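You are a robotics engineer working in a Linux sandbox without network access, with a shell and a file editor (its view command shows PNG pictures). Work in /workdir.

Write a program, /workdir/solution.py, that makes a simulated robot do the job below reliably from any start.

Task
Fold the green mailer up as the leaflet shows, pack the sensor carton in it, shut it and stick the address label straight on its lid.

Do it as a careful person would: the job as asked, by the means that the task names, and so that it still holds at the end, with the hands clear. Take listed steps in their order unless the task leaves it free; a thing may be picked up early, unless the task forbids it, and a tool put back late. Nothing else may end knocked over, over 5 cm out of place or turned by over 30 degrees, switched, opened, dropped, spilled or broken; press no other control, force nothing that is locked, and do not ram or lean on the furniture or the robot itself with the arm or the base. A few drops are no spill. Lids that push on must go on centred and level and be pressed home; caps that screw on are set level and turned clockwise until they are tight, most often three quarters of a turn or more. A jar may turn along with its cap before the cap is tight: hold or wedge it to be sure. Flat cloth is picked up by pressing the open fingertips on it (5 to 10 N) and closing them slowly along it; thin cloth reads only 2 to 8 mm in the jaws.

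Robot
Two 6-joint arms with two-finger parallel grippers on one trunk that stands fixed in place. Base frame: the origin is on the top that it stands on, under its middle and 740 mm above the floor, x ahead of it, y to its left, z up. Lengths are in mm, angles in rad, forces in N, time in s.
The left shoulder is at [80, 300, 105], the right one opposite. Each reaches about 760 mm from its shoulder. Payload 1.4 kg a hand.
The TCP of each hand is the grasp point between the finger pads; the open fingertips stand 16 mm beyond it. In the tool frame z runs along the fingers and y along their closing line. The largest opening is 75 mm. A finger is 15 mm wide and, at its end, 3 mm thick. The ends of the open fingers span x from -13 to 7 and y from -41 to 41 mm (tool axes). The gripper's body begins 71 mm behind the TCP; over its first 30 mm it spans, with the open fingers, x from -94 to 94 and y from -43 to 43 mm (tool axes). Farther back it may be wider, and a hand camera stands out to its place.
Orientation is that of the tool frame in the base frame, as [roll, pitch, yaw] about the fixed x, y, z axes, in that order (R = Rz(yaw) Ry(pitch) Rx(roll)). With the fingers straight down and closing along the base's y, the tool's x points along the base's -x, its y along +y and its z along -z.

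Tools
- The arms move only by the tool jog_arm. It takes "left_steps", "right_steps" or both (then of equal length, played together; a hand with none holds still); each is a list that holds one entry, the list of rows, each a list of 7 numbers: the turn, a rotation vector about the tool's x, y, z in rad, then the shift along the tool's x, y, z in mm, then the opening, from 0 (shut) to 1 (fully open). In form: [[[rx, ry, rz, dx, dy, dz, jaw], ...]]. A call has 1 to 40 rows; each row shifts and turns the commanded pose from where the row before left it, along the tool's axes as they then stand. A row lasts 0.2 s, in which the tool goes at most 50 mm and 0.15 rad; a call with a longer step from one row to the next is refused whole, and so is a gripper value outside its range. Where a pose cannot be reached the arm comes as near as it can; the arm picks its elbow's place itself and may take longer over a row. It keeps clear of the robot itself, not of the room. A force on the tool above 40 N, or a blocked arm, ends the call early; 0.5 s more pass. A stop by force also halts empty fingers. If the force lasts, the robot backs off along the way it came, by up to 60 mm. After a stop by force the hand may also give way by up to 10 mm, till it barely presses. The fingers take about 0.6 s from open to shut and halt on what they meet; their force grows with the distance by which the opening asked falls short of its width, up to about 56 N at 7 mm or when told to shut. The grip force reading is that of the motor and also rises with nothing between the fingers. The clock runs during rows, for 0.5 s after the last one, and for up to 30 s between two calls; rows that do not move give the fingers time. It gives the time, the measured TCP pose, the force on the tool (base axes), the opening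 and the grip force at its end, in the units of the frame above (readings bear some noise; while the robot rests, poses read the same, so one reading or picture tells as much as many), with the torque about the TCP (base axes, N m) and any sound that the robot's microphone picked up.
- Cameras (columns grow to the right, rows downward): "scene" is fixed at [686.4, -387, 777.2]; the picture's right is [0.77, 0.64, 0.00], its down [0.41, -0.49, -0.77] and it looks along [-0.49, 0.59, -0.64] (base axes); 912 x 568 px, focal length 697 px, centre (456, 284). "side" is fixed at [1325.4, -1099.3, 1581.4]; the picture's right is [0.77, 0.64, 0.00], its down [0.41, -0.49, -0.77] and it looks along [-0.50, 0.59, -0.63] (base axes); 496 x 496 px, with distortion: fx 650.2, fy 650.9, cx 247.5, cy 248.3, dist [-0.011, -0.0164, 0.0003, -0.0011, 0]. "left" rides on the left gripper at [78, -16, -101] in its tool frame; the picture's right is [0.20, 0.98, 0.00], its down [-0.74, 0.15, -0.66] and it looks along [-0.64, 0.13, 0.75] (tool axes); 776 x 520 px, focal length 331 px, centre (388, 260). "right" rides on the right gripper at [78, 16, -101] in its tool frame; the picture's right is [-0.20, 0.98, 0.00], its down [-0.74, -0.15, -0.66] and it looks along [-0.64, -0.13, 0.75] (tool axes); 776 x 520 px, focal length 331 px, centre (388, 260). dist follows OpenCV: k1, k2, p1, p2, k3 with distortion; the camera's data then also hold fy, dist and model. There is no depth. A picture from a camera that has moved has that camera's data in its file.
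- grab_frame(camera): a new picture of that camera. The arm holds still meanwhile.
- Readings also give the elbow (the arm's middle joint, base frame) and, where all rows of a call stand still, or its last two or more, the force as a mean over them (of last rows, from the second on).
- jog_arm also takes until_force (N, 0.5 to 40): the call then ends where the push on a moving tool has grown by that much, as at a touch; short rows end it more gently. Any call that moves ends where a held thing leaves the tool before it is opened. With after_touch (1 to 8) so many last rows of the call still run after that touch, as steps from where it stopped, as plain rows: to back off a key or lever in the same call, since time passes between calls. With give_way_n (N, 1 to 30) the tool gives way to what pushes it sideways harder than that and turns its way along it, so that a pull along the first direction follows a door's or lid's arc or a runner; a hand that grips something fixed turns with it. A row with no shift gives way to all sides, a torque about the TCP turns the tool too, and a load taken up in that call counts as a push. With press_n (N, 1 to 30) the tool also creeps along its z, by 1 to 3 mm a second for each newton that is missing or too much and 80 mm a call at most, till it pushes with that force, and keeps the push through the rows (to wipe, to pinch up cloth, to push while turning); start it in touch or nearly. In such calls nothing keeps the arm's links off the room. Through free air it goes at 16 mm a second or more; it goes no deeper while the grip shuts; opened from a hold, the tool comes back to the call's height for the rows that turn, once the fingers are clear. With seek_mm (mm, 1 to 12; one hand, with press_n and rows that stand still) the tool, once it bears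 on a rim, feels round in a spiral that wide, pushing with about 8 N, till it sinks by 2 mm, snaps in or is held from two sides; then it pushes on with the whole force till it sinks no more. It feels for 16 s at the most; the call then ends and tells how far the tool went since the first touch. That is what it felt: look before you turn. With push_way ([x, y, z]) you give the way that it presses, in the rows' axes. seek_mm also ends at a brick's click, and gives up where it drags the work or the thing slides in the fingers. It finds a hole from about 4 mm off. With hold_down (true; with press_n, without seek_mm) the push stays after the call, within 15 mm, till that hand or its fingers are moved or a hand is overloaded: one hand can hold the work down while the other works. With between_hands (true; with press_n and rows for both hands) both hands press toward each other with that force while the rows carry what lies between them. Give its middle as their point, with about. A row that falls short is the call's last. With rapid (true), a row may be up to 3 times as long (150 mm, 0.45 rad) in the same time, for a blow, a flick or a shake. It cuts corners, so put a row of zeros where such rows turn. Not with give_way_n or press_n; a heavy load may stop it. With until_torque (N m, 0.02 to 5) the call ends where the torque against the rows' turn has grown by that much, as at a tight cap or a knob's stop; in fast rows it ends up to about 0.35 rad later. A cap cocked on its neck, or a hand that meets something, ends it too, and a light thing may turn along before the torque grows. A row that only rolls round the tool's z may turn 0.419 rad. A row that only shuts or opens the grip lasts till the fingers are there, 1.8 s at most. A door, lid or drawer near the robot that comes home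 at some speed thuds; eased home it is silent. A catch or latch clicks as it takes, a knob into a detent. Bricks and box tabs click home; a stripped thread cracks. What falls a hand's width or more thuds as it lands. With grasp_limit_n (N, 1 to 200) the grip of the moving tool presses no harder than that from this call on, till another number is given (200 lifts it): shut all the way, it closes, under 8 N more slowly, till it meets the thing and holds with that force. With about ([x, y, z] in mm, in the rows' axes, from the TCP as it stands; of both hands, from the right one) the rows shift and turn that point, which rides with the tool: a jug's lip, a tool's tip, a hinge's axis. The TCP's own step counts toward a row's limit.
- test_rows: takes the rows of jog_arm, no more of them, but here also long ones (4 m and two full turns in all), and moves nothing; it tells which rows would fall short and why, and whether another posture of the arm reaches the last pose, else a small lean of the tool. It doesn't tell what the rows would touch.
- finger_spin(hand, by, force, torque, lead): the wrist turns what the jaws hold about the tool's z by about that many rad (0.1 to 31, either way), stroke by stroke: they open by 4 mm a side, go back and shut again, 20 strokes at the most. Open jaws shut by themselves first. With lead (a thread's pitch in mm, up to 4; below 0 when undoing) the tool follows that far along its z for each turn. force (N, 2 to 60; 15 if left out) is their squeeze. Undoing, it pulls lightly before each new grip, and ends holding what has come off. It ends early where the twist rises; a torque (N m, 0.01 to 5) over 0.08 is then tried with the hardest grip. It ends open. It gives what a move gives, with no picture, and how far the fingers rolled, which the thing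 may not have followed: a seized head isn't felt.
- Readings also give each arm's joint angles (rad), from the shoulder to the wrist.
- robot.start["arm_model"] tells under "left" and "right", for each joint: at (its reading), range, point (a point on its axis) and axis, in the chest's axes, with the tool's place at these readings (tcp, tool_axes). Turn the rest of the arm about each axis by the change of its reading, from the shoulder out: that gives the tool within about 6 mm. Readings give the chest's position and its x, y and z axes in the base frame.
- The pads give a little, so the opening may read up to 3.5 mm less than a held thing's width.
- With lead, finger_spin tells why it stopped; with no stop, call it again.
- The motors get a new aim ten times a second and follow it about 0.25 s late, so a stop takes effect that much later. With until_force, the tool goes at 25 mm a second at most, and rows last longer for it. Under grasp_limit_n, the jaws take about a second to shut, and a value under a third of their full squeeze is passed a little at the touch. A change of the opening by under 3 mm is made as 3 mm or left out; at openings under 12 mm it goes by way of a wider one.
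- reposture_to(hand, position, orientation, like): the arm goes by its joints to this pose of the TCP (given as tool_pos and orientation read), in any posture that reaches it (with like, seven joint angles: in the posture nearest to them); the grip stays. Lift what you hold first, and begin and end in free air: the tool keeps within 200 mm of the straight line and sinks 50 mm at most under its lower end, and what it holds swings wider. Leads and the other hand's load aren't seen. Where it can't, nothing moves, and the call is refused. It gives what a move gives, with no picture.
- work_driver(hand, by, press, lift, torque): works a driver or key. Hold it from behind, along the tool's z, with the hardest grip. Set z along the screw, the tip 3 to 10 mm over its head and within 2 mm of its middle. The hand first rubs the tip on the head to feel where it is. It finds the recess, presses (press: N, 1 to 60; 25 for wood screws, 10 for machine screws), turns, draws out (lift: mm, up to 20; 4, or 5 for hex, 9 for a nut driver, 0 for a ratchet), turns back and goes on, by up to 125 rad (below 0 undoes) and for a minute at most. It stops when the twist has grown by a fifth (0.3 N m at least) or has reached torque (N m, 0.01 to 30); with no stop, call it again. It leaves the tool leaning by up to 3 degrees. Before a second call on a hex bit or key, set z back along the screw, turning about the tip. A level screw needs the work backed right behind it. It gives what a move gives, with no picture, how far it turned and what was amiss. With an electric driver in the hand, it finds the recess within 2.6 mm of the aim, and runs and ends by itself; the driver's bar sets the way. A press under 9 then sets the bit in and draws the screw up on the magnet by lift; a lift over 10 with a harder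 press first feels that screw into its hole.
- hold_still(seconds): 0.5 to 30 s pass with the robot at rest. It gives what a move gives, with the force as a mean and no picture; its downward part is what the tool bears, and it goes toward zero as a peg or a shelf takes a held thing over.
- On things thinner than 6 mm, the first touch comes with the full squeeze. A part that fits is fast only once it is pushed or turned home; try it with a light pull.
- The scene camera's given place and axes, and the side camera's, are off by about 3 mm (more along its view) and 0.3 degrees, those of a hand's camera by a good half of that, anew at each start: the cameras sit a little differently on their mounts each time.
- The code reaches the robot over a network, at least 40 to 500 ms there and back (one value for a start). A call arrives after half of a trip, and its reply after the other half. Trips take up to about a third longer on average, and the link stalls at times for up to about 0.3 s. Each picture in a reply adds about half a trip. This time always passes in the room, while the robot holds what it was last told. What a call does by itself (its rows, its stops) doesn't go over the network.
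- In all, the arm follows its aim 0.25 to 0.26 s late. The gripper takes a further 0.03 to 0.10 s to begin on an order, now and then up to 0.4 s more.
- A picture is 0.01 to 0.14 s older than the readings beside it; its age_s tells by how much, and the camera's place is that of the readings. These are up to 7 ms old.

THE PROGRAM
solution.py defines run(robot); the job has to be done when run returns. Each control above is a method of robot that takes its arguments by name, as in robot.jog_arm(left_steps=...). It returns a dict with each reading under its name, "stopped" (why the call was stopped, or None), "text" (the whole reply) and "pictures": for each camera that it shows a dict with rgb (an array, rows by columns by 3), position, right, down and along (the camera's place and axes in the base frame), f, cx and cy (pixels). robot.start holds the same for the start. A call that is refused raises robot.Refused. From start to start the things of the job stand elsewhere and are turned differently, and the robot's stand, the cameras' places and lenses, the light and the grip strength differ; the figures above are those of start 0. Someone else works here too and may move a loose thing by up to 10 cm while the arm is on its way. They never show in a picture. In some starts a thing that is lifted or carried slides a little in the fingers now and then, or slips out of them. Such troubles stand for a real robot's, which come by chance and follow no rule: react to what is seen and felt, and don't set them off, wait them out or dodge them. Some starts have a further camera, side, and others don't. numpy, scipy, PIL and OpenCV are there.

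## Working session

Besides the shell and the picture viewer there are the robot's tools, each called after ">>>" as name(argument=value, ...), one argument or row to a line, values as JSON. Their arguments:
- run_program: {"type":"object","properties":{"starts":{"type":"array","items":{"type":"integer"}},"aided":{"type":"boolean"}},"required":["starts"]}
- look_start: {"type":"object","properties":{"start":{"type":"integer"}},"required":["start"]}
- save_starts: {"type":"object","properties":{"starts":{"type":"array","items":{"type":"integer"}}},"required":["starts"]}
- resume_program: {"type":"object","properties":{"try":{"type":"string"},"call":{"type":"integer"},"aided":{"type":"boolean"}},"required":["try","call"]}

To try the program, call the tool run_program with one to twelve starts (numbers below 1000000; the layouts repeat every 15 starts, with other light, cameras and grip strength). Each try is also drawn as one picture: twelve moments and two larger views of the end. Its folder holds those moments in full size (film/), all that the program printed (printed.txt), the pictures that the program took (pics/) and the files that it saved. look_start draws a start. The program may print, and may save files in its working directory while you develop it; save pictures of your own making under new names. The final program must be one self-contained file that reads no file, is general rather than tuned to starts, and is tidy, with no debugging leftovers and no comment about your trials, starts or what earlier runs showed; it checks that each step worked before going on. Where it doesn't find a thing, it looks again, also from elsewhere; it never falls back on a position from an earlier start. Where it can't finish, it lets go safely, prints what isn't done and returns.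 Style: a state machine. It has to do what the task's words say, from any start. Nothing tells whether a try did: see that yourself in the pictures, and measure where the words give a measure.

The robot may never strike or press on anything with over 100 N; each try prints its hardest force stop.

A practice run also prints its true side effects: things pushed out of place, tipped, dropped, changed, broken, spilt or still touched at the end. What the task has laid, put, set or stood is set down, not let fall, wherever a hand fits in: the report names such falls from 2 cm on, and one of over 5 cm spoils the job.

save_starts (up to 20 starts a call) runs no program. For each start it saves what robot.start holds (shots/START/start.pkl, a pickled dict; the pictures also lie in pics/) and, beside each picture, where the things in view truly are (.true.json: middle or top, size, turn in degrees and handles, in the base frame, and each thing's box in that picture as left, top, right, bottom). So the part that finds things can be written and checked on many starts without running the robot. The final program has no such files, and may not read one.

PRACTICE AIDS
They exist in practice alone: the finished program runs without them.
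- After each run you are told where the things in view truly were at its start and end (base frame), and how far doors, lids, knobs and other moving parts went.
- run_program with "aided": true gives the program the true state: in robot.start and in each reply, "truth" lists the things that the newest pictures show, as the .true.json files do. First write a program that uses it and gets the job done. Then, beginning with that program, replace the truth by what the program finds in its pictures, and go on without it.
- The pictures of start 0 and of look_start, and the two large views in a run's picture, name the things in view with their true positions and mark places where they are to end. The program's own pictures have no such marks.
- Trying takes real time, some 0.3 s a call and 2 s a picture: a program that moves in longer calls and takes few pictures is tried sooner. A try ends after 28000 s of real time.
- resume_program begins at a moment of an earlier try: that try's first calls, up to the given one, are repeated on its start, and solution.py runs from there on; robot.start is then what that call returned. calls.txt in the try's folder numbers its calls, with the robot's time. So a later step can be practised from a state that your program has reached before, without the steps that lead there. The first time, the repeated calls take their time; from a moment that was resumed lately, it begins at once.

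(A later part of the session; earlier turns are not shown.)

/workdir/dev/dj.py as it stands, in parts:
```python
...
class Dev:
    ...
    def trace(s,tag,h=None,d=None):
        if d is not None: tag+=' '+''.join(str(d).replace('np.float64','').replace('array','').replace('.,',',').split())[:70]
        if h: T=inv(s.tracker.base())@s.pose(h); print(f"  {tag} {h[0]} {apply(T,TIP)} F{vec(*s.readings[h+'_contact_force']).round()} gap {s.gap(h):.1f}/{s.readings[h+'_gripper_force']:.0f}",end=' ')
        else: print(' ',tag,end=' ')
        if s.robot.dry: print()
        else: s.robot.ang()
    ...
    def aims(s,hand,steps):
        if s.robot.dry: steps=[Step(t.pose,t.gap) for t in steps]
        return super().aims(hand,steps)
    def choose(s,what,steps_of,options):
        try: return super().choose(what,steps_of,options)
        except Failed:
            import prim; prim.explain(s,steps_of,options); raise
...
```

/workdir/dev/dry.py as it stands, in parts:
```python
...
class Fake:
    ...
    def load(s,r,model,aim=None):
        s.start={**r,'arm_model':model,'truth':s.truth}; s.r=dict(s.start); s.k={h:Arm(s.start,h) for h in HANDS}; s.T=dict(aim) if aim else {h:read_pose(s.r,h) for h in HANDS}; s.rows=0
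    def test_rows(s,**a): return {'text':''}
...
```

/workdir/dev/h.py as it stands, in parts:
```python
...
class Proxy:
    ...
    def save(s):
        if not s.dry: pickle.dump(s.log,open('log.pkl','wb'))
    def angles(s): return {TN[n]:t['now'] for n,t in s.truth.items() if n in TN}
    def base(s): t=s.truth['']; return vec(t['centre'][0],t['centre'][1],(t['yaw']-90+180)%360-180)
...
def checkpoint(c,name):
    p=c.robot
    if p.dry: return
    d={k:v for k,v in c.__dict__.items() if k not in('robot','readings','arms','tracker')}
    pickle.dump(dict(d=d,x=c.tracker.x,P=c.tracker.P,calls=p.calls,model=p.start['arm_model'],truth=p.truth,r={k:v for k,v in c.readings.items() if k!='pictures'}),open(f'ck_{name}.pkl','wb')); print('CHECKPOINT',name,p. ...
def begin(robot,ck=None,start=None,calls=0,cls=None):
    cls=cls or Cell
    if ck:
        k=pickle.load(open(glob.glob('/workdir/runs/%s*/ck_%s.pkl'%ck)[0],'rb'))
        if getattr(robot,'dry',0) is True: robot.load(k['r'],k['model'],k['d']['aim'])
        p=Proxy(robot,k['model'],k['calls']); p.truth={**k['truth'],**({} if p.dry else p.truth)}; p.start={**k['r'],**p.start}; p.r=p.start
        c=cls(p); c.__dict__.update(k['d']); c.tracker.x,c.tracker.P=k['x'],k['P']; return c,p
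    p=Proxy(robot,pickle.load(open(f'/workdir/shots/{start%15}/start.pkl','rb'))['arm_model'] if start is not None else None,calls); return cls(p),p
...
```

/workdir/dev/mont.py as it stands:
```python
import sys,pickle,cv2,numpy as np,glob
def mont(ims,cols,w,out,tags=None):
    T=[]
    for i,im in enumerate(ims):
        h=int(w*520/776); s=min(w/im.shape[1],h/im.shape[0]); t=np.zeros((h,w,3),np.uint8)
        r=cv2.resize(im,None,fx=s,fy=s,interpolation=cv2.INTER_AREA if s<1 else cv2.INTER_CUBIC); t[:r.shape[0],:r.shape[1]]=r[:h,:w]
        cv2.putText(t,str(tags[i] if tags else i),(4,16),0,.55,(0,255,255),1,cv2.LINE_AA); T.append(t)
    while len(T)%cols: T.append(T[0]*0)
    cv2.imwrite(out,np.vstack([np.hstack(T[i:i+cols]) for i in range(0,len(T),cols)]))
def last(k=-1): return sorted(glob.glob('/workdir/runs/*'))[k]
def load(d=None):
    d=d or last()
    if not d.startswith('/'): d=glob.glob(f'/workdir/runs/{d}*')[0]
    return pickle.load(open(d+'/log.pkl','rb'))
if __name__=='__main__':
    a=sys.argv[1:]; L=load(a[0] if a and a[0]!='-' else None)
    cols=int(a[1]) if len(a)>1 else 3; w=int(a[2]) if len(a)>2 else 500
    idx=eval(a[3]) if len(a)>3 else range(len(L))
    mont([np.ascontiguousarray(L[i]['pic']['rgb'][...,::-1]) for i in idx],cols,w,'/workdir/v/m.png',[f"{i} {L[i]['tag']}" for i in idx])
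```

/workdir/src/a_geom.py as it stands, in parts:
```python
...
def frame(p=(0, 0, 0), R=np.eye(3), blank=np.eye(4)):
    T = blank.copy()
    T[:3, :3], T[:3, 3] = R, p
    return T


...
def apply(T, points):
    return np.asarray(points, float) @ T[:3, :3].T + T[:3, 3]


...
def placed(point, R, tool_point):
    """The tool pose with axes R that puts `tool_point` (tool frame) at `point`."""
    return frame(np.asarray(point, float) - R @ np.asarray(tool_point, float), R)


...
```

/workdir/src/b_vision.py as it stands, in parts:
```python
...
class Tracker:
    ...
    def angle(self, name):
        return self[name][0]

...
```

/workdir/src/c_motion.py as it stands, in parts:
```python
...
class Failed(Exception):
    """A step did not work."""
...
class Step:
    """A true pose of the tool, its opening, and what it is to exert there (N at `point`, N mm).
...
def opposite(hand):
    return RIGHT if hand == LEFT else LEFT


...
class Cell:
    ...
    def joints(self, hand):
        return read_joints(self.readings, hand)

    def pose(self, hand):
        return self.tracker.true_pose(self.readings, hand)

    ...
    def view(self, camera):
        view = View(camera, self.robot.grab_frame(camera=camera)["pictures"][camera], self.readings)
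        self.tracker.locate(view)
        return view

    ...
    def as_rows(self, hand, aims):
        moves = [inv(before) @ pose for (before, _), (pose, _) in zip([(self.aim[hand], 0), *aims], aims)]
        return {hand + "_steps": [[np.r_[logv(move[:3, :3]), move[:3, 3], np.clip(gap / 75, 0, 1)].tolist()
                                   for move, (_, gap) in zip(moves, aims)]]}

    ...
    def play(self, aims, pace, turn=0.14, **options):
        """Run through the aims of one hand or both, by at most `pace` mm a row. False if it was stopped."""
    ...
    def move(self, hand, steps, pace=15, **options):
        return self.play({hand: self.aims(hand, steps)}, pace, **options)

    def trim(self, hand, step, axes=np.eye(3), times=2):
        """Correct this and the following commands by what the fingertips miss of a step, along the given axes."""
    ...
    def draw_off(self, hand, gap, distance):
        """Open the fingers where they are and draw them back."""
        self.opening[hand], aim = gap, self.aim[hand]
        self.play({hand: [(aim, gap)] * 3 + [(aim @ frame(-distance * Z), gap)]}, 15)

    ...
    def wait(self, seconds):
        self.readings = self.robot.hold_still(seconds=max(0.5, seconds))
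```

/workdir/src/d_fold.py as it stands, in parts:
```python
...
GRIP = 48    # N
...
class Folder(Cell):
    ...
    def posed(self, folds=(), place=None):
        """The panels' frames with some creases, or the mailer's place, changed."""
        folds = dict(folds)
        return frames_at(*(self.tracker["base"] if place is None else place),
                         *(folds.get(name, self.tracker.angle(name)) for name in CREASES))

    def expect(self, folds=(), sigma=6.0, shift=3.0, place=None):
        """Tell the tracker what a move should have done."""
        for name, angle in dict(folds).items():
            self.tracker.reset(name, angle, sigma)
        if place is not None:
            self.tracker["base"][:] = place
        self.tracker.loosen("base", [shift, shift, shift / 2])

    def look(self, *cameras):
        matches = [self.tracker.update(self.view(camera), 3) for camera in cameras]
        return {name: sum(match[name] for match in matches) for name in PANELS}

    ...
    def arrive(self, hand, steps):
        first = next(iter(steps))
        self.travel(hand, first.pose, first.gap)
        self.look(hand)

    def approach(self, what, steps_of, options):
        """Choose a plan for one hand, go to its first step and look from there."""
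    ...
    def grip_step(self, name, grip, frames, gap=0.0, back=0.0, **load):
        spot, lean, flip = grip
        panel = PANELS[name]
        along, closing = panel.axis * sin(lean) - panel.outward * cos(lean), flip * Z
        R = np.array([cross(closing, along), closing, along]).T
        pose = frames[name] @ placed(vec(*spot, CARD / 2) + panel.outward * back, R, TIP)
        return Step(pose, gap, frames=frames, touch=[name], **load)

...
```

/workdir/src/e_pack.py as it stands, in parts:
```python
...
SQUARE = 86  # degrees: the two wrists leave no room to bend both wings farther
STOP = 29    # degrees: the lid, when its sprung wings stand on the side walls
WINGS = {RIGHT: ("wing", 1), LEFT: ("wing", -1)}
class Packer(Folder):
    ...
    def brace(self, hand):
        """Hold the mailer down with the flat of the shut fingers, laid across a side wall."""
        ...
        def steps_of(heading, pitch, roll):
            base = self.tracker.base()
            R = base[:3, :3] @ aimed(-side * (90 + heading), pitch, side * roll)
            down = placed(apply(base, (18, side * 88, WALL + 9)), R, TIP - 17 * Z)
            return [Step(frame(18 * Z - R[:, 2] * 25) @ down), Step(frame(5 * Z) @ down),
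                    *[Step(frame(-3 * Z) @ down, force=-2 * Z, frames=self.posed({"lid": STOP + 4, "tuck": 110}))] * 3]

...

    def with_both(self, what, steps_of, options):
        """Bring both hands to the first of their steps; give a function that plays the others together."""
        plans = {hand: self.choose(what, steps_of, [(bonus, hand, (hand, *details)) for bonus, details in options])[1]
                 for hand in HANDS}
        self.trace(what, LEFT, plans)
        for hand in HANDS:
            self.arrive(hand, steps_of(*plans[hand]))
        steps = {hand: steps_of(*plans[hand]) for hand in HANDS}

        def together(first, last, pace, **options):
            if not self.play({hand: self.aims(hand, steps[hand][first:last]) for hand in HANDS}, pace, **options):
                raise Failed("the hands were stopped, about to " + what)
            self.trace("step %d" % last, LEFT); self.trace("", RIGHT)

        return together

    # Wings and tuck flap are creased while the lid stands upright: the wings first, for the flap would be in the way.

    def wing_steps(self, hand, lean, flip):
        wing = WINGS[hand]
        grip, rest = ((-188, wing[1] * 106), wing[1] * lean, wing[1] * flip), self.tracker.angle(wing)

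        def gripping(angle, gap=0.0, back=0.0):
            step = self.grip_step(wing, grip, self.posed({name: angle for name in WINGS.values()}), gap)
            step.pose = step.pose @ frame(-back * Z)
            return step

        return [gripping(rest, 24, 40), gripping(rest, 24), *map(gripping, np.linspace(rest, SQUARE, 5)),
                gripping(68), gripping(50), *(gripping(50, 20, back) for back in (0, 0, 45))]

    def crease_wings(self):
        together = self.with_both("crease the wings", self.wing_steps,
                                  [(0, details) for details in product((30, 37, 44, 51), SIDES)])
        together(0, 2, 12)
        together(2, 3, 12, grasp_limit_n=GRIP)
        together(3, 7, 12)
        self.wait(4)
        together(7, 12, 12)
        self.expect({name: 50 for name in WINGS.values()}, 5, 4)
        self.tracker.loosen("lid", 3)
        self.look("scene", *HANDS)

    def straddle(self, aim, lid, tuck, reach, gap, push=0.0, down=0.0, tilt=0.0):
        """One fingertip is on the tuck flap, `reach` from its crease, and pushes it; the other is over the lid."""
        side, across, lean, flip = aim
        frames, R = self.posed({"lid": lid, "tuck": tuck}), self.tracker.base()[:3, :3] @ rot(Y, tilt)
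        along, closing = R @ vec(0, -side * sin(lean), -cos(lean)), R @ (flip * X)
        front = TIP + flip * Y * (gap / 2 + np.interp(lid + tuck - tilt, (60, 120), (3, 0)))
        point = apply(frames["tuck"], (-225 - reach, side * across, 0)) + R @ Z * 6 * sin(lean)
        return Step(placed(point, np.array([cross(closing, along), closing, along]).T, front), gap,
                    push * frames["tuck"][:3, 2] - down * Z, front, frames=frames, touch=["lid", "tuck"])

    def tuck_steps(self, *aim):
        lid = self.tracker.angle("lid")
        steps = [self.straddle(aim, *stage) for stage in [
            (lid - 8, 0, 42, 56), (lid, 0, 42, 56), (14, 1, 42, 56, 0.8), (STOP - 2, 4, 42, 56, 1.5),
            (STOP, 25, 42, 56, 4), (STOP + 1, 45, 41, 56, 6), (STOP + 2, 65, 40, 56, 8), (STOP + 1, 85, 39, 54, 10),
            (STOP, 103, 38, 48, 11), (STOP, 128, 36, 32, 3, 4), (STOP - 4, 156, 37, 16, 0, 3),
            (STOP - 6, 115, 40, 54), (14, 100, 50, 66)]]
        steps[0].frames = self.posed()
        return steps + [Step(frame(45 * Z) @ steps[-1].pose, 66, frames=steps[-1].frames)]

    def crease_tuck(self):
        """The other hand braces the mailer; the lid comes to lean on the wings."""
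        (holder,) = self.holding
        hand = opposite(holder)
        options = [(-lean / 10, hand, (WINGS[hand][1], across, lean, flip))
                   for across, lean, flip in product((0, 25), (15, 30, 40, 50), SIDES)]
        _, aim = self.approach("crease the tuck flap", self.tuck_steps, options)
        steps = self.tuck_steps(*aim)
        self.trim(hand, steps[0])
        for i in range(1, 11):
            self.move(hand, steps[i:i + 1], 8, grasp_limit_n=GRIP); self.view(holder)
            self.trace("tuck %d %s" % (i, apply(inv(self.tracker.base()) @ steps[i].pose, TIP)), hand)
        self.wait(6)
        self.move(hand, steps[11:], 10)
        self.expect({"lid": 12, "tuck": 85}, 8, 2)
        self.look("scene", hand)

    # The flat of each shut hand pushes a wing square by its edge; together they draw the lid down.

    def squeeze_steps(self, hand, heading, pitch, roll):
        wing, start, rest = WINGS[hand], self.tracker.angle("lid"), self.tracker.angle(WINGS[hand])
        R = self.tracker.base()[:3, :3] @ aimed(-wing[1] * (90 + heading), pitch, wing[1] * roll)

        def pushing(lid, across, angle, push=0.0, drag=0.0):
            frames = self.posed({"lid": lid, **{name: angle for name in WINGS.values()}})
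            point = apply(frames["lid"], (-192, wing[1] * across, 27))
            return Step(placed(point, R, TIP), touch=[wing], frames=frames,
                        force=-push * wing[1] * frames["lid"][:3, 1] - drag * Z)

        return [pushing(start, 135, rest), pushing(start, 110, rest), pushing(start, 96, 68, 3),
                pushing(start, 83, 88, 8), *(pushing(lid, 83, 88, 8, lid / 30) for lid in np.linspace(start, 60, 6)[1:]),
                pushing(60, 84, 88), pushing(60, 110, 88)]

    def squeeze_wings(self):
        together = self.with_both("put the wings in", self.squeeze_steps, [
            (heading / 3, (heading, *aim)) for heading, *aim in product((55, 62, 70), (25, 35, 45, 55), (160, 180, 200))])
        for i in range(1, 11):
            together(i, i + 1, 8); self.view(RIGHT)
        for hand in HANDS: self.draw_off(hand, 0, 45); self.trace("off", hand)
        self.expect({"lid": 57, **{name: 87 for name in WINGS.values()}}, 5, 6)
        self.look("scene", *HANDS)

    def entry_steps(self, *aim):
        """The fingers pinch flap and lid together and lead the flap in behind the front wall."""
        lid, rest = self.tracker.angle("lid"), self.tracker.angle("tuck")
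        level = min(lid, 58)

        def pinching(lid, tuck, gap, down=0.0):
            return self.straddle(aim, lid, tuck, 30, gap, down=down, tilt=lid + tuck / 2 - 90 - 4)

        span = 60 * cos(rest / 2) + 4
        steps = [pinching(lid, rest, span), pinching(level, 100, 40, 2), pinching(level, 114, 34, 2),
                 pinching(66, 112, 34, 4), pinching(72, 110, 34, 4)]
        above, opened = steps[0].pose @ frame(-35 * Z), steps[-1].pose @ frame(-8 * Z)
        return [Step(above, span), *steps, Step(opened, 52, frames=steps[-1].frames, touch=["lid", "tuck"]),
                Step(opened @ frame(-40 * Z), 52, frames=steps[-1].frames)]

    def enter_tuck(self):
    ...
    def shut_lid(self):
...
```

```bash
cd /workdir/dev; grep -n "def " old_e_pack_wedge.txt; sed -n '/def wing_steps/,/def [a-z_]*tuck/p' old_e_pack_wedge.txt | head -70; python3 -c "
import pickle,numpy as np
s=pickle.load(open('../shots/1/start.pkl','rb')); print(np.array(s['arm_model']['left']['range']).tolist())"; grep -h "step\|wings\|TEXT" ../runs/037*/printed.txt | cut -c1-150 | head -30
```

```text
17:    def carton_steps(self, carton, lean, flip, turn, tilt, shift):
28:    def pack(self, carton):
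51:    def wing_steps(self, hand, grip, low):
55:        def gripping(angle, lid, gap=0.0, push=0.0):
66:    def wing_options(self, hand, low):
71:    def fold_wings(self, holder, low):
79:        def together(first, last, pace, **options):
94:    def brace_steps(self, side, along, reach, heading, pitch, roll):
104:    def brace(self, hand, steps):
111:    def tuck_step(self, side, aim, lid, tuck, push=0.0, pull=0.0):
121:    def tuck_in(self):
127:        def touch_steps(*aim):
131:        def follow(stages, extra=0.0):
176:    def shut_steps(self, heading, pitch, roll):
185:    def shut_lid(self):
    def wing_steps(self, hand, grip, low):
        """Bend the wing nearly square in the grip and lower the lid by it."""
        wing, rest, lid = WINGS[hand], self.tracker.angle(WINGS[hand]), self.tracker.angle("lid")

        def gripping(angle, lid, gap=0.0, push=0.0):
            frames = self.posed({"lid": lid, "tuck": -12, **{name: angle for name in WINGS.values()}})
            return self.grip_step(wing, grip, frames, gap, force=-push * Z)

        around, lowered = gripping(rest, lid, 24), gripping(SQUARE, low, 16)
        leaving = placed(apply(lowered.pose, TIP), gripping(SQUARE - 8, low).pose[:3, :3], TIP)
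        return [Step(around.pose @ frame(-40 * Z), 24), around,
                *(gripping(angle, lid) for angle in np.linspace(rest, SQUARE, 5)),
                *(gripping(SQUARE, angle, push=2.5) for angle in np.linspace(lid, low, 5)[1:]), lowered,
                *(Step(leaving @ frame(-back * Z), 16, frames=lowered.frames, touch=[wing]) for back in (0, 50))]

    def wing_options(self, hand, low):
        side = WINGS[hand][1]
        return [(0, hand, (hand, ((-188, side * 106), side * lean, flip), low))
                for lean, flip in product((43, 46, 49, 52, 55), SIDES)]

    def fold_wings(self, holder, low):
        """The holder keeps its wing, for the lid would spring up and let both wings out."""
        plans = {hand: self.choose("fold the wings", self.wing_steps, self.wing_options(hand, low))[1] for hand in HANDS}
        self.trace("wings", LEFT, plans)
        for hand in HANDS:
            self.arrive(hand, self.wing_steps(*plans[hand]))
        steps = {hand: self.wing_steps(*plans[hand]) for hand in HANDS}

        def together(first, last, pace, **options):
            if not self.play({hand: self.aims(hand, steps[hand][first:last]) for hand in HANDS}, pace, **options):
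                raise Failed("the hands were stopped at the wings")
            self.trace("step %d" % last, LEFT)

        together(0, 2, 12)
        together(2, 3, 12, grasp_limit_n=GRIP)
        together(3, 7, 12)
        together(7, 11, 6)
        self.holding[holder] = self.aim[holder], 18
        self.move(opposite(holder), steps[opposite(holder)][11:], 10)
        self.expect({"lid": low - 3, **{name: 87 for name in WINGS.values()}}, 3, 4)
        self.tracker.loosen("tuck", 4)
        self.look("scene", opposite(holder))

    def brace_steps(self, side, along, reach, heading, pitch, roll):
        """The shut fingers come down on the top of a side wall, their tip `reach` past its inner edge."""
        base, R = self.tracker.base(), aimed(-side * (90 + heading), pitch, side * roll)
        down = placed(vec(along, side * (79.5 - reach), 0), R, TIP)
        fingers = apply(down, FINGERTIPS)
        down[2, 3] += WALL + 3.5 - fingers[np.abs(side * fingers[:, 1] - 84.5) < 5, 2].min()
        down, outward = base @ down, base[:3, 1] * side
        return [Step(frame(12 * Z + outward * (20 + reach)) @ down), Step(frame(5 * Z + outward * (6 + reach)) @ down),
                Step(frame(5 * Z) @ down), *[Step(frame(-3 * Z) @ down, force=-2 * Z)] * 3]

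    def brace(self, hand, steps):
        self.move(hand, steps[:2], 10)
        self.trim(hand, steps[1])
        self.move(hand, steps[2:], 8)
        self.hold_down(hand, 17, 0)
        self.trace("braces", hand)

    def tuck_step(self, side, aim, lid, tuck, push=0.0, pull=0.0):
[[-2.58309, 3.01942], [-1.53589, 2.05949], [0.0, 0.0], [0.03491, 3.05433], [-1.53589, 1.53589], [0.03491, 3.10669], [-2.05949, 2.05949]]
  wings {'left':('left',((-188,-106),-55,-1),42),'right':('right',((-188,106), l [  24.7 -402.5  144.2] F[-0.  0.  0.] gap 0.0/45  | [ 328.    5. -179
  step 2 l [ -58.4 -105.8  131.2] F[ 1. -0.  0.] gap 23.9/0  | [ 328.    5. -179.] 0 c301
  step 3 l [ -58.3 -106.2  130.7] F[ 0.  0. -0.] gap 2.2/59 w-=3 | [ 326.    6. -180.] 0 c302
  step 7 l [-30.8 -81.7 131.9] F[ 0. -0.  0.] gap 2.2/59 w-=86 w+=84 | [ 326.    6. -180.] 0 c303
  step 11 l [  9.2 -80.3  95.3] F[ 0. -1.  3.] gap 2.2/59 LI=40 w-=87 w+=87 | [ 330.    5. -179.] 0 c304
  wings LI=40 w-=87 w+=87 | [ 329.    5. -180.] 0 c307
CHECKPOINT wings 307
  TEXT 310 None ['right hand out of reach, approached as far as the arm can: row 7 (row 7: the arm would meet the other arm; short by 6.0 mm and 0.0 r
  TEXT 314 None ['left hand out of reach, approached as far as the arm can: row 18 (row 18: the arm would meet the other arm; short by 6.0 mm and 0.03
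    _, details = self.approach("brace the mailer", steps_of, options)
    self.arrive(hand, steps_of(*details))
```

```bash
cd /workdir; python3 - <<'EOF'
s=open('src/e_pack.py').read()
a=s.index('    def brace(self'); b=s.index('    def with_both(')
s=s[:a]+s[b:]
a=s.index('    def wing_steps(self'); b=s.index('    def straddle(')
new='''    def wing_steps(self, hand, lean, flip):
        """Bend the wing square and let it spring back; then lean the lid over by it, and up again."""
        wing = WINGS[hand]
        grip, rest = ((-188, wing[1] * 106), wing[1] * lean, wing[1] * flip), self.tracker.angle(wing)

        def gripping(angle, lid=0.0, gap=0.0, back=0.0, push=0.0, tuck=-8):
            frames = self.posed({"lid": lid, "tuck": tuck, **{name: angle for name in WINGS.values()}})
            step = self.grip_step(wing, grip, frames, gap, force=-push * Z)
            step.pose = step.pose @ frame(-back * Z)
            step.point = apply(inv(step.pose), apply(frames["lid"], (-188, wing[1] * 77, 0)))
            return step

        return [gripping(rest, 0, 24, 40), gripping(rest, 0, 24), *map(gripping, np.linspace(rest, SQUARE, 5)),
                gripping(68), gripping(50), *(gripping(50, 0, 20, back) for back in (0, 0, 45)),
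                *(gripping(47, lid, push=8) for lid in (0, 10, 20, STOP)),
                *(gripping(48, 12, gap, back, tuck=85) for gap, back in ((0, 0), (20, 0), (20, 0), (20, 45)))]

    def crease_flaps(self, holder):
        steps = self.with_both("crease the wings", self.wing_steps,
                               [(0, details) for details in product((40, 44, 48, 52), SIDES)])
        self.together(steps, 0, 2, 12)
        self.together(steps, 2, 3, 12, grasp_limit_n=GRIP)
        self.together(steps, 3, 7, 12)
        self.wait(4)
        self.together(steps, 7, 9, 12)
        self.move(opposite(holder), steps[opposite(holder)][9:12], 12)
        self.move(holder, steps[holder][12:16], 8)
        self.trace("leans", holder)
        self.expect({"lid": STOP, **{name: 48 for name in WINGS.values()}}, 4, 4)
        self.holding[holder] = self.aim[holder], 20
        self.look("scene", opposite(holder))
        self.crease_tuck(opposite(holder))
        del self.holding[holder]
        self.move(holder, steps[holder][16:], 10)
        self.expect({"lid": 12, "tuck": 85}, 8, 4)
        self.look("scene", *HANDS)

'''
s=s[:a]+new+s[b:]
a=s.index('    def with_both('); b=s.index('    # Wings and tuck flap are creased')
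s=s[:a]+'''    def with_both(self, what, steps_of, options):
        """Choose the steps for each hand and bring both to their first."""
        plans = {hand: self.choose(what, steps_of, [(bonus, hand, (hand, *details)) for bonus, details in options])[1]
                 for hand in HANDS}
        self.trace(what, LEFT, plans)
        for hand in HANDS:
            self.arrive(hand, steps_of(*plans[hand]))
        return {hand: steps_of(*plans[hand]) for hand in HANDS}

    def together(self, steps, first, last, pace, **options):
        if not self.play({hand: self.aims(hand, steps[hand][first:last]) for hand in HANDS}, pace, **options):
            raise Failed("the hands were stopped at the wings")
        self.trace("step %d" % last, LEFT); self.trace("", RIGHT)

'''+s[b:]
a=s.index('    def tuck_steps('); b=s.index('    # The flat of each')
s=s[:a]+'''    def tuck_steps(self, *aim):
        lid = self.tracker.angle("lid")
        steps = [self.straddle(aim, lid + sunk, *stage) for sunk, *stage in [
            (0, -30, 45, 56), (0, 0, 43, 56), (0, 12, 42, 56, 2),
            (1, 28, 42, 56, 4), (2, 46, 41, 56, 6), (2, 65, 40, 56, 8), (1, 85, 39, 54, 10),
            (0, 103, 38, 48, 11), (0, 128, 36, 32, 3, 4), (-2, 156, 37, 16, 0, 3),
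            (0, 115, 40, 54), (0, 90, 44, 66)]]
        steps[0].frames = self.posed()
        return steps + [Step(frame(35 * Z) @ steps[-1].pose, 66, frames=steps[-1].frames)]

    def crease_tuck(self, hand):
        """The lid leans on its wings, held by the other hand."""
        options = [(-lean / 10, hand, (WINGS[hand][1], across, lean, flip))
                   for across, lean, flip in product((0, 12, 25), (30, 40, 50), SIDES)]
        _, aim = self.approach("crease the tuck flap", self.tuck_steps, options)
        steps = self.tuck_steps(*aim)
        self.trim(hand, steps[0])
        for i in range(1, 10):
            self.move(hand, steps[i:i + 1], 8, grasp_limit_n=GRIP); self.view("scene")
            self.trace("tuck %d %s" % (i, apply(inv(self.tracker.base()) @ steps[i].pose, TIP)), hand)
        self.wait(6)
        self.move(hand, steps[10:], 10)

'''+s[b:]
s=s.replace('together = self.with_both("put the wings in"','steps = self.with_both("put the wings in"').replace('together(i, i + 1, 8); self.view(RIGHT)','self.together(steps, i, i + 1, 8); self.view(RIGHT)')
open('src/e_pack.py','w').write(s)
EOF
cd dev; cat > exp.py <<'EOF'
from dj import *
from d_fold import *
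CK=('032_start1','packed')
def elbow(c):
    for h in HANDS:
        arm=c.arms[h]
        for q1,q2,q3 in ((.1,.3,.3),(.1,.2,0),(.1,.1,0),(-.4,.2,.3),(.6,.2,-.6),(.1,.2,.8)):
            q=c.joints(h).copy(); q[0]=0; q[1]=q1; q[2]=q2; q[3]=q3; q[4]=1.57; q[5]=0
            T=arm.pose(q); print('elbow',h,q1,q2,q3,T[:3,3],T[:3,2],c.robot.test_rows(**c.as_rows(h,[(T,0)]))['text'][:150].replace('\n',' '))
        break
def go(c,p):
    c.berth=5; c.adrift=set(); c.correction={h:np.zeros(3) for h in HANDS}
    elbow(c)
    c.crease_flaps(LEFT); c.wait(5); c.trace('rest'); checkpoint(c,'tuck')
    c.squeeze_wings(); c.wait(5); c.trace('end'); checkpoint(c,'in')
    if p.angles()['lid']>40 or p.dry:
        c.enter_tuck(); checkpoint(c,'entered')
        c.shut_lid(); c.wait(30); c.trace('end'); checkpoint(c,'shut')
def run(robot):
    c,p=begin(robot,ck=CK,cls=J)
    try: go(c,p)
    finally: p.save()
EOF
python3 dry.py 032 2>&1 | grep -v "step\|^   r" | head -40 | cut -c1-150
```

```text
elbow left 0.1 0.3 0.3 [334.8 300.  772.2] [ 0.6 -0.   0.8] 
elbow left 0.1 0.2 0 [234.3 300.  836.1] [ 0.3 -0.   1. ] 
elbow left 0.1 0.1 0 [186.9 300.  846.6] [ 0.2 -0.   1. ] 
elbow left -0.4 0.2 0.3 [-62.7 300.  811.1] [ 0.1 -0.   1. ] 
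elbow left 0.6 0.2 -0.6 [453.7 300.  763.5] [ 0.2 -0.   1. ] 
elbow left 0.1 0.2 0.8 [355.4 300.  689.3] [ 0.9 -0.   0.5] 
  crease the wings {'left':('left',48,1),'right':('right',48,1)} l [  24.6 -402.4  144.4] F[ 0. -1.  0.] gap 0.0/46 
  leans l [ -5.6 -96.7 115. ] F[ 0. -1.  0.] gap 2.4/46 
  crease the tuck flap (1,0,50,1) r [-41.8   0.1 207.1] F[-0.  1.  1.] gap 56.0/10 
  tuck 1 [-19.8   0.  201. ] r [-19.8   0.1 201. ] F[-0.  1.  1.] gap 56.0/10 
  tuck 2 [-12.8   0.  195.6] r [-12.8   0.1 195.5] F[-0.  1.  1.] gap 56.0/10 
  tuck 3 [ -2.5   0.  185.7] r [ -2.4   0.1 185.7] F[-0.  1.  1.] gap 56.0/10 
  tuck 4 [  5.2   0.  172.1] r [  5.2   0.1 172.1] F[-0.  1.  1.] gap 56.0/10 
  tuck 5 [  6.8   0.  158.7] r [  6.9   0.1 158.7] F[-0.  1.  1.] gap 56.0/10 
  tuck 6 [  3.5   0.  147.1] r [  3.5   0.1 147.1] F[-0.  1.  1.] gap 54.0/10 
  tuck 7 [ -1.4   0.  138.7] r [ -1.4   0.1 138.6] F[-0.  1.  1.] gap 48.0/10 
  tuck 8 [ -7.   0. 130.] r [ -7.    0.1 130. ] F[-0.  1.  1.] gap 32.0/10 
  tuck 9 [-18.2   0.  126.9] r [-18.2   0.1 126.8] F[-0.  1.  1.] gap 16.0/10 
  rest 
  put the wings in {'left':('left',70,45,200),'right':('right',62,45,200)} l [   4.5 -116.5  156.7] F[ 0. -1.  0.] gap 20.0/46 
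  off l [  50.  -121.1  110.7] F[ 0. -1.  0.] gap 2.4/46 
  off r [ 49.6 125.4 109.4] F[-0.  1.  1.] gap 2.4/10 
  end 
  put the tuck flap in (-1,0,15,-1) l [ 32.2  -9.  137.7] F[ 0. -1.  0.] gap 48.2/46 
  entry 1 [ 28.9  -0.  104. ] l [ 28.9   0.1 104. ] F[ 0. -1.  0.] gap 48.2/46 
  entry 2 [ 27.2  -0.  101.7] l [ 27.2   0.1 101.7] F[ 0. -1.  0.] gap 40.0/46 
  entry 3 [ 24.1  -0.  100.4] l [ 24.1   0.1 100.4] F[ 0. -1.  0.] gap 34.0/46 
  entry 4 [30.3  0.  86.9] l [30.3  0.1 86.9] F[ 0. -1.  0.] gap 34.0/46 
  entry 5 [33.4  0.  77.3] l [33.5  0.1 77.3] F[ 0. -1.  0.] gap 34.0/46 
  entry 6 [37.7 -2.1 83.8] l [37.7 -2.  83.8] F[ 0. -1.  0.] gap 52.0/46 
  entry 7 [ 58.7 -12.4 116.2] l [ 58.7 -12.4 116.2] F[ 0. -1.  0.] gap 52.0/46 
  shut the lid (0,70,-180) l [  9.9   0.1 119.5] F[ 0. -1.  0.] gap 2.4/46 
  down l [31.9  0.1 63.1] F[ 0. -1.  0.] gap 2.4/46 
  pressed l [ 45.2 -13.1  37.7] F[ 0. -1.  0.] gap 2.4/46 
  end 
dry ok, robot s 80.80000000000001 cpu 2.3
```

```bash
cd /workdir/dev; python3 - <<'EOF'
s=open('exp.py').read()
a=s.index('def elbow'); b=s.index('def go')
s=s[:a]+'''def elbow(c):
    h=LEFT; arm=c.arms[h]
    for q1,q2,q3,q4 in product((0,.4),(2.8,2.9,2.98),(-.9,),(1.57,.7)):
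        q=c.joints(h).copy(); q[1:]=q1,q2,q3-q1,q4,0
        T=arm.pose(q); print('elbow',q1,q2,q3,q4,T[:3,3],T[:3,2],c.robot.test_rows(**c.as_rows(h,[(T,0)]))['text'][:130].replace('\\n',' '))
'''+s[b:]
open('exp.py','w').write(s)
EOF
python3 dry.py 032 2>&1 | head -12 | cut -c1-150
```

```text
elbow 0 2.8 -0.9 1.57 [409.6 426.5  39. ] [ 0.9  0.3 -0.3] 
elbow 0 2.8 -0.9 0.7 [400.1 288.   58.1] [ 0.8 -0.5 -0.2] 
elbow 0 2.9 -0.9 1.57 [377.  414.7   5.5] [ 0.9  0.3 -0.4] 
elbow 0 2.9 -0.9 0.7 [369.6 276.9  30.1] [ 0.8 -0.5 -0.3] 
elbow 0 2.98 -0.9 1.57 [348.7 404.5 -18.7] [ 0.8  0.3 -0.5] 
elbow 0 2.98 -0.9 0.7 [343.3 267.4  10.2] [ 0.8 -0.5 -0.3] 
elbow 0.4 2.8 -0.9 1.57 [418.8 429.8 -19.2] [ 0.9  0.3 -0.3] 
elbow 0.4 2.8 -0.9 0.7 [409.4 291.3  -0.1] [ 0.8 -0.5 -0.2] 
elbow 0.4 2.9 -0.9 1.57 [383.1 416.9 -43.2] [ 0.9  0.3 -0.4] 
elbow 0.4 2.9 -0.9 0.7 [375.7 279.1 -18.6] [ 0.8 -0.5 -0.3] 
elbow 0.4 2.98 -0.9 1.57 [353.1 406.  -59.6] [ 0.8  0.3 -0.5] 
elbow 0.4 2.98 -0.9 0.7 [347.7 269.  -30.8] [ 0.8 -0.5 -0.3] 
```

>>> resume_program(
  try="032_start1",
  call=296,
  aided=true,
)

```text
start 1: the program ran to its end; ended at 871 s after 93 calls; force stops 0; side effects: none; picture: runs/046_start1/film.png
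truly, at the start (base frame, mm): green mailer middle [199.0, 242.0, 2.0], turned 103.0 degrees; sensor carton middle [136.0, -116.0, 16.0], turned 91.0 degrees; green mailer inside top [195.0, 241.0, 3.0], turned 103.0 degrees; address label middle [124.0, 554.0, 75.0], turned 91.0 degrees; green mailer front wall middle [282.0, 262.0, 2.0], turned to 0.0 degrees (shut 90.0, open 0.0); green mailer right front ear middle [256.0, 368.0, 2.0], turned to -0.0 degrees (shut 90.0, open 0.0); green mailer left front ear middle [307.0, 154.0, 2.0], turned to -0.0 degrees (shut 90.0, open 0.0); green mailer right outer wall middle [172.0, 356.0, 2.0], turned to -0.0 degrees (shut 90.0, open 0.0); green mailer left outer wall middle [226.0, 127.0, 2.0], turned to -0.0 degrees (shut 90.0, open 0.0); green mailer right wall top middle [164.0, 388.0, 2.0], turned to 0.0 degrees (shut 90.0, open 0.0); green mailer left wall top middle [234.0, 96.0, 2.0], turned to 0.0 degrees (shut 90.0, open 0.0); green mailer right inner wall middle [157.0, 418.0, 2.0], turned to 0.0 degrees (shut 90.0, open 0.0); green mailer left inner wall middle [241.0, 65.0, 2.0], turned to 0.0 degrees (shut 90.0, open 0.0); green mailer back wall middle [116.0, 222.0, 2.0], turned to -0.0 degrees (shut 90.0, open 0.0); green mailer right back ear middle [92.0, 329.0, 2.0], turned to 0.0 degrees (shut 90.0, open 0.0); green mailer left back ear middle [143.0, 115.0, 2.0], turned to 0.0 degrees (shut 90.0, open 0.0)
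truly, at the end (base frame, mm): green mailer middle [335.0, 3.0, 2.0], turned -91.0 degrees; sensor carton middle [330.0, 6.0, 19.0], turned 89.0 degrees; green mailer inside top [339.0, 3.0, 3.0], turned -91.0 degrees; address label middle [124.0, 554.0, 75.0], turned 91.0 degrees; green mailer right lid wing middle [353.0, -84.0, 106.0], turned to 61.9 degrees (shut 90.0, open 0.0); green mailer right wall top middle [334.0, -82.0, 59.0], turned to 93.0 degrees (shut 90.0, open 0.0); green mailer left wall top middle [336.0, 88.0, 59.0], turned to 94.5 degrees (shut 90.0, open 0.0); green mailer left lid wing middle [356.0, 90.0, 106.0], turned to 60.9 degrees (shut 90.0, open 0.0); green mailer left front ear middle [305.0, 89.0, 29.0], turned to 89.5 degrees (shut 90.0, open 0.0); green mailer right front ear middle [302.0, -81.0, 29.0], turned to 89.5 degrees (shut 90.0, open 0.0); green mailer right outer wall middle [334.0, -85.0, 31.0], turned to 89.5 degrees (shut 90.0, open 0.0); green mailer left outer wall middle [337.0, 92.0, 31.0], turned to 89.6 degrees (shut 90.0, open 0.0); green mailer right inner wall middle [334.0, -78.0, 31.0], turned to 86.3 degrees (shut 90.0, open 0.0); green mailer left inner wall middle [336.0, 85.0, 31.0], turned to 84.7 degrees (shut 90.0, open 0.0); green mailer tuck flap middle [331.0, 3.0, 150.0], turned to 98.9 degrees (shut 90.0, open 0.0); green mailer front wall middle [279.0, 4.0, 30.0], turned to 89.6 degrees (shut 90.0, open 0.0)
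truly, parts that move: green mailer front wall turns from 90 (shut) to 0 (open) degrees: 0 at the start, 0 to 89.6 on the way, 89.6 at the end; green mailer right front ear turns from 90 (shut) to 0 (open) degrees: -0 at the start, -0 to 89.5 on the way, 89.5 at the end; green mailer left front ear turns from 90 (shut) to 0 (open) degrees: -0 at the start, -0 to 89.5 on the way, 89.5 at the end; green mailer right outer wall turns from 90 (shut) to 0 (open) degrees: -0 at the start, -0 to 89.6 on the way, 89.5 at the end; green mailer left outer wall turns from 90 (shut) to 0 (open) degrees: -0 at the start, -0 to 89.6 on the way, 89.6 at the end; green mailer right wall top turns from 90 (shut) to 0 (open) degrees: 0 at the start, 0 to 93.7 on the way, 93 at the end; green mailer left wall top turns from 90 (shut) to 0 (open) degrees: 0 at the start, 0 to 94.7 on the way, 94.5 at the end; green mailer right inner wall turns from 90 (shut) to 0 (open) degrees: 0 at the start, 0 to 99.3 on the way, 86.3 at the end
 [0.6 1.5 0.1]
   look 20 r [87 90] err [0.8 1.2 0.1]
  step 2 l [ -14.5 -113.2  125.8] F[-1.  1. -1.] gap 0.0/0 LI=10 w-=49 w+=51 TU=99 | [ 332.    2. -177.] 0 c361
   r [-13.4 112.  128.5] F[ 1. -0.  0.] gap 0.0/45 LI=10 w-=49 w+=51 TU=99 | [ 332.    2. -177.] 0 c361
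  step 3 l [-15.4 -90.2 130.4] F[1. 1. 0.] gap 0.0/0 LI=9 w-=79 w+=77 TU=99 | [ 336.    3. -179.] 0 c363
   r [-12.2  90.1 131.2] F[-0. -2. -0.] gap 0.0/45 LI=9 w-=79 w+=77 TU=99 | [ 336.    3. -179.] 0 c363
  step 4 l [-17.3 -67.  134.9] F[0. 6. 0.] gap 0.0/0 LI=7 w-=108 w+=109 TU=98 | [337.   2. 179.] 1 c365
   r [-11.8  70.5 136.4] F[-0. -6. -2.] gap 0.0/46 LI=7 w-=108 w+=109 TU=98 | [337.   2. 179.] 1 c365
  step 5 l [ -8.4 -68.7 129.3] F[2. 5. 1.] gap 0.0/0 LI=13 w-=107 w+=108 TU=97 | [335.   3. 179.] 0 c367
   r [ -2.8  69.3 130.9] F[ 0. -6.  0.] gap 0.0/45 LI=13 w-=107 w+=108 TU=97 | [335.   3. 179.] 0 c367
  step 6 l [  0.4 -69.2 121.8] F[0. 6. 1.] gap 0.0/0 LI=19 w-=106 w+=108 TU=99 | [335.   3. 179.] 0 c369
   r [  6.2  68.4 123.8] F[ 0. -5.  2.] gap 0.0/45 LI=19 w-=106 w+=108 TU=99 | [335.   3. 179.] 0 c369
  step 7 l [  8.5 -69.6 109.9] F[-0.  6.  2.] gap 0.0/0 LI=26 w-=105 w+=107 TU=105 | [335.   3. 179.] 0 c371
   r [ 14.5  67.7 112.5] F[ 0. -5.  1.] gap 0.0/45 LI=26 w-=105 w+=107 TU=105 | [335.   3. 179.] 0 c371
  step 8 l [ 15.3 -69.7  96.1] F[0. 6. 2.] gap 0.0/0 LI=33 w-=105 w+=107 TU=111 | [335.   3. 179.] 0 c373
   r [22.2 67.1 99.4] F[ 1. -4.  3.] gap 0.0/45 LI=33 w-=105 w+=107 TU=111 | [335.   3. 179.] 0 c373
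  step 9 l [ 20.5 -69.6  84.1] F[-0.  5.  3.] gap 0.0/0 LI=40 w-=104 w+=106 TU=115 | [335.   3. 179.] 0 c375
   r [27.2 66.6 87. ] F[ 0. -5.  0.] gap 0.0/45 LI=40 w-=104 w+=106 TU=115 | [335.   3. 179.] 0 c375
  step 10 l [ 22.1 -80.7  77.2] F[ 0.  1. -0.] gap 0.0/0 LI=19 w-=61 w+=62 TU=99 | [335.   3. 179.] 0 c377
   r [23.3 82.1 78.9] F[-1. -1. -1.] gap 0.0/45 LI=19 w-=61 w+=62 TU=99 | [335.   3. 179.] 0 c377
  step 11 l [  20.6 -106.    76.9] F[-0. -1.  0.] gap 0.0/0 LI=19 w-=61 w+=62 TU=99 | [335.   3. 179.] 0 c379
   r [ 23.1 108.2  78.9] F[ 0. -0. -1.] gap 0.0/45 LI=19 w-=61 w+=62 TU=99 | [335.   3. 179.] 0 c379
  off l [  51.8 -121.9  104.5] F[ 0.  0. -1.] gap 0.0/0 LI=19 w-=61 w+=62 TU=99 | [335.   3. 179.] 0 c381
  off r [ 54.3 127.3 105.6] F[ 0.  1. -0.] gap 0.0/45 LI=19 w-=61 w+=62 TU=99 | [335.   3. 179.] 0 c382
   look 31 slr [ 91 187] err [1.2 0.6 0.3] LI+41 w-+26 w++22
   ADOPT
  end LI=19 w-=61 w+=62 TU=99 | [335.   3. 179.] 0 c389
CHECKPOINT in 389
```

```bash
cd /workdir; cut -c1-190 runs/046_start1/printed.txt | head -44; cd dev; python3 mont.py 046 4 400 "range(21,29)"
```

```text
elbow 0 2.8 -0.9 1.57 [409.6 426.5  39. ] [ 0.9  0.3 -0.3] every row is in reach
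elbow 0 2.8 -0.9 0.7 [400.1 288.   58.1] [ 0.8 -0.5 -0.2] every row is in reach
elbow 0 2.9 -0.9 1.57 [377.  414.7   5.5] [ 0.9  0.3 -0.4] every row is in reach
elbow 0 2.9 -0.9 0.7 [369.6 276.9  30.1] [ 0.8 -0.5 -0.3] every row is in reach
elbow 0 2.98 -0.9 1.57 [348.7 404.5 -18.7] [ 0.8  0.3 -0.5] every row is in reach
elbow 0 2.98 -0.9 0.7 [343.3 267.4  10.2] [ 0.8 -0.5 -0.3] every row is in reach
elbow 0.4 2.8 -0.9 1.57 [418.8 429.8 -19.2] [ 0.9  0.3 -0.3] every row is in reach
elbow 0.4 2.8 -0.9 0.7 [409.4 291.3  -0.1] [ 0.8 -0.5 -0.2] every row is in reach
elbow 0.4 2.9 -0.9 1.57 [383.1 416.9 -43.2] [ 0.9  0.3 -0.4] every row is in reach
elbow 0.4 2.9 -0.9 0.7 [375.7 279.1 -18.6] [ 0.8 -0.5 -0.3] every row is in reach
elbow 0.4 2.98 -0.9 1.57 [353.1 406.  -59.6] [ 0.8  0.3 -0.5] every row is in reach
elbow 0.4 2.98 -0.9 0.7 [347.7 269.  -30.8] [ 0.8 -0.5 -0.3] every row is in reach
  crease the wings {'left':('left',48,1),'right':('right',48,1)} l [  24.7 -402.5  144.2] F[-0.  0.  0.] gap 0.0/45  | [ 328.    5. -179.] 0 c308
   look 0 l [47 48] err [-2.4 -0.5 -0. ]
   look 1 r [69 74] err [-1.6  0.4  0.1]
  step 2 l [ -58.7 -105.4  131.3] F[ 1. -0.  0.] gap 23.9/0  | [ 328.    5. -179.] 0 c314
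   r [-58.  105.5 135.4] F[2. 0. 0.] gap 23.9/0  | [ 328.    5. -179.] 0 c314
  step 3 l [ -58.5 -106.   130.7] F[ 0.  0. -0.] gap 1.9/59 w-=3 | [ 327.    5. -180.] 0 c315
   r [-58.5 105.8 134. ] F[ 1. -1.  1.] gap 1.9/59 w-=3 | [ 327.    5. -180.] 0 c315
  step 7 l [-31.4 -81.8 132.2] F[1. 0. 1.] gap 1.9/59 w-=87 w+=83 | [327.   7. 179.] 0 c316
   r [-30.1  80.6 135.1] F[-0. -2. -0.] gap 1.9/59 w-=87 w+=83 | [327.   7. 179.] 0 c316
  step 9 l [-38.8 -97.  131.7] F[0. 1. 0.] gap 1.9/59 w-=53 w+=48 | [327.   7. 179.] 0 c318
   r [-36.8  96.8 135. ] F[ 0. -1. -0.] gap 1.9/59 w-=53 w+=48 | [327.   7. 179.] 0 c318
  leans l [ -4.9 -99.3 110. ] F[ 3. -1.  7.] gap 1.9/59 LI=26 w-=49 w+=46 | [ 326.    6. -180.] 0 c320
   look 2 sr [164 185] err [-0.3 -1.5 -0.7] t+-12 t--15 i++13 i-+14 LI+2
   ADOPT
   look 6 r [0 8] err [ 0.1 -1.  -0.6]
  crease the tuck flap (1,0,50,1) r [-40.7   1.6 210.3] F[2. 1. 1.] gap 56.1/0 LI=26 w-=49 w+=46 | [ 326.    6. -180.] 0 c328
  tuck 1 [-20.    0.  201.8] r [-22.   -1.2 199.7] F[1. 0. 1.] gap 56.1/0 LI=26 w-=49 w+=46 | [ 326.    6. -180.] 0 c331
  tuck 2 [-12.9   0.  196.4] r [-16.   -1.1 196.5] F[2. 0. 2.] gap 55.8/0 LI=26 w-=49 w+=46 TU=8 | [ 326.    6. -180.] 0 c333
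  tuck 3 [ -2.5   0.  186.7] r [ -7.5  -1.1 189.9] F[ 2. -1.  4.] gap 55.8/0 LI=26 w-=49 w+=46 TU=23 | [ 326.    6. -180.] 0 c335
  tuck 4 [  5.3   0.  173.1] r [ 16.3   5.  157.7] F[-0. -0.  3.] gap 56.1/1 LI=26 w-=49 w+=46 TU=68 | [ 326.    6. -180.] 0 c337
  tuck 5 [  7.   -0.  159.8] r [  9.3   7.2 144. ] F[-0.  0.  4.] gap 56.1/0 LI=26 w-=49 w+=46 TU=86 | [ 326.    6. -180.] 0 c339
  tuck 6 [  3.8   0.  148.1] r [ -3.4  11.9 123.3] F[-2.  2.  3.] gap 53.3/0 LI=26 w-=49 w+=46 TU=115 | [ 326.    6. -180.] 0 c341
  tuck 7 [ -0.9  -0.  139.5] r [-20.8  15.7 112.6] F[-1.  1.  0.] gap 47.7/0 LI=26 w-=48 w+=46 TU=140 | [ 327.    6. -180.] 0 c343
  tuck 8 [ -6.4   0.  130.8] r [-19.9  15.3 110. ] F[ 1. -1.  1.] gap 30.4/2 LI=26 w-=48 w+=46 TU=152 | [ 326.    6. -180.] 0 c345
  tuck 9 [-17.6   0.  127.4] r [-27.4  13.1 113.5] F[-4. -3. -0.] gap 18.6/29 LI=24 w-=49 w+=46 TU=165 | [ 328.    5. -179.] 0 c347
   look 16 slr [215 224] err [0.7 0.5 0.1] LI+2 w-+4
  rest LI=10 w-=46 w+=46 TU=99 | [ 331.    2. -177.] 0 c354
CHECKPOINT tuck 354
  put the wings in {'left':('left',70,45,200),'right':('right',62,45,200)} l [   4.9 -120.4  152.9] F[-0. -0.  0.] gap 20.1/0 LI=10 w-=46 w+=46 TU=99 | [ 331.    2. -177.] 0 c354
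   look 19 l [68 70] err [0.6 1.5 0.1]
   look 20 r [87 90] err [0.8 1.2 0.1]
  step 2 l [ -14.5 -113.2  125.8] F[-1.  1. -1.] gap 0.0/0 LI=10 w-=49 w+=51 TU=99 | [ 332.    2. -177.] 0 c361
```

View /workdir/v/m.png

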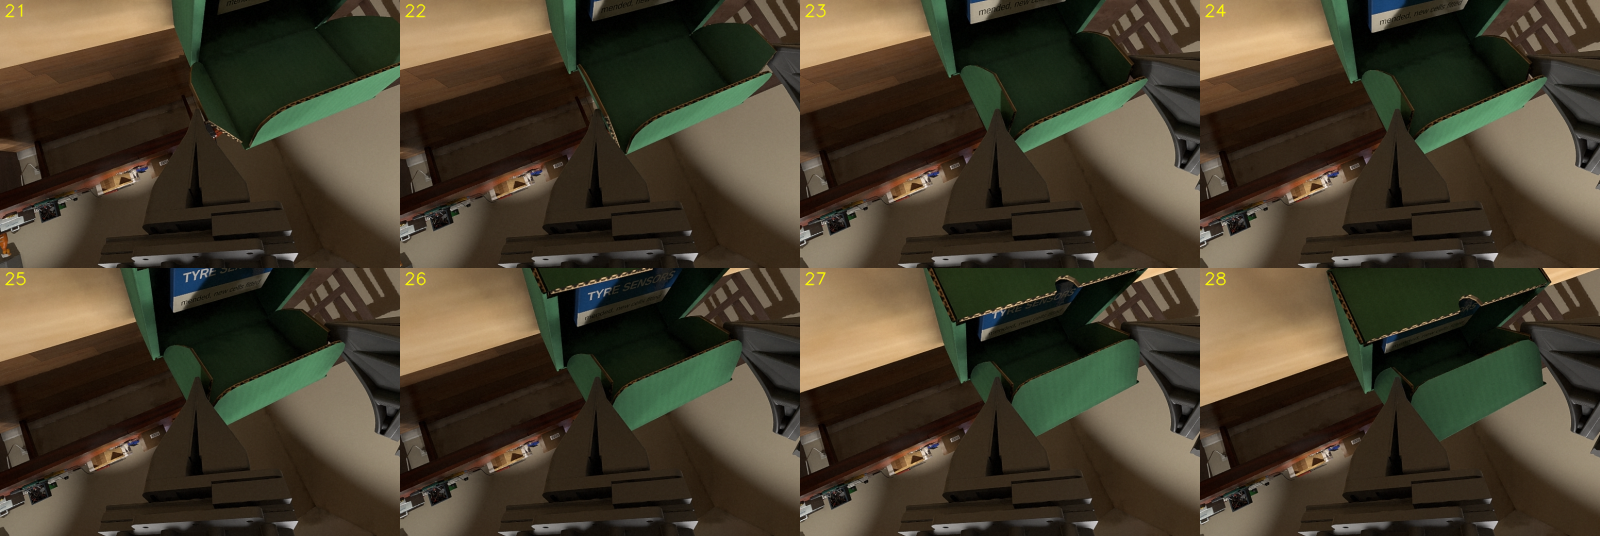

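```bash
cd /workdir; python3 - <<'EOF'
s=open('src/e_pack.py').read()
s=s.replace('''            (0, -30, 45, 56), (0, 0, 43, 56), (0, 12, 42, 56, 2),
            (1, 28, 42, 56, 4), (2, 46, 41, 56, 6), (2, 65, 40, 56, 8), (1, 85, 39, 54, 10),
            (0, 103, 38, 48, 11), (0, 128, 36, 32, 3, 4), (-2, 156, 37, 16, 0, 3),
            (0, 115, 40, 54), (0, 90, 44, 66)]]''','''            (0, -30, 45, 56), (0, 0, 42, 56), (0, 12, 41, 56, 1.5),
            (0, 28, 40, 56, 2.5), (0, 46, 39, 56, 3), (0, 65, 38, 56, 4), (0, 85, 38, 54, 4.5),
            (0, 103, 38, 50, 5), (0, 125, 36, 36, 1.5, 2), (0, 146, 37, 25, 0, 2),
            (0, 115, 40, 54), (0, 90, 44, 66)]]''')
s=s.replace("for lid in (0, 10, 20, STOP))","for lid in (0, 10, 20, STOP + 2))").replace("STOP = 29 ","STOP = 27 ")
a=s.index('        def pushing(lid, across'); b=s.index('    def entry_steps')
s=s[:a]+'''        def pushing(lid, across, angle, push=0.0, drag=0.0):
            frames = self.posed({"lid": lid, **{name: angle for name in WINGS.values()}})
            point = apply(frames["lid"], (-192, wing[1] * across, 23))
            return Step(placed(point, R, TIP), touch=[wing], frames=frames,
                        force=-push * wing[1] * frames["lid"][:3, 1] - drag * Z)

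        return [pushing(start, 135, rest), pushing(start, 110, rest), pushing(start, 95, 68, 2),
                pushing(start, 83, 88, 4.5),
                *(pushing(lid, 83, 88, 4.5, lid / 40) for lid in np.linspace(start, 64, 6)[1:]),
                pushing(64, 84, 88), pushing(64, 110, 88)]

    def squeeze_wings(self):
        steps = self.with_both("put the wings in", self.squeeze_steps, [
            (heading / 3, (heading, *aim)) for heading, *aim in product((55, 62, 70), (25, 35, 45, 55), (160, 180, 200))])
        for i in range(1, 11):
            self.together(steps, i, i + 1, 8); self.view(RIGHT)
            if i in (3, 5):
                across = self.tracker.base()[:3, 1]
                wide = (apply(self.pose(RIGHT), TIP) - apply(self.pose(LEFT), TIP)) @ across - 2 * 83
                for hand in HANDS:
                    self.correction[hand] -= WINGS[hand][1] * across * 0.7 * wide
        for hand in HANDS: self.draw_off(hand, 0, 45); self.trace("off", hand)
        self.expect({"lid": 57, **{name: 87 for name in WINGS.values()}}, 5, 6)
        self.look("scene", *HANDS)

'''+s[b:]
open('src/e_pack.py','w').write(s)
EOF
cd dev; sed -i '/^    elbow(c)/d' exp.py; python3 dry.py 032 2>&1 | tail -1
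```

```text
dry ok, robot s 81.2 cpu 3.7
```

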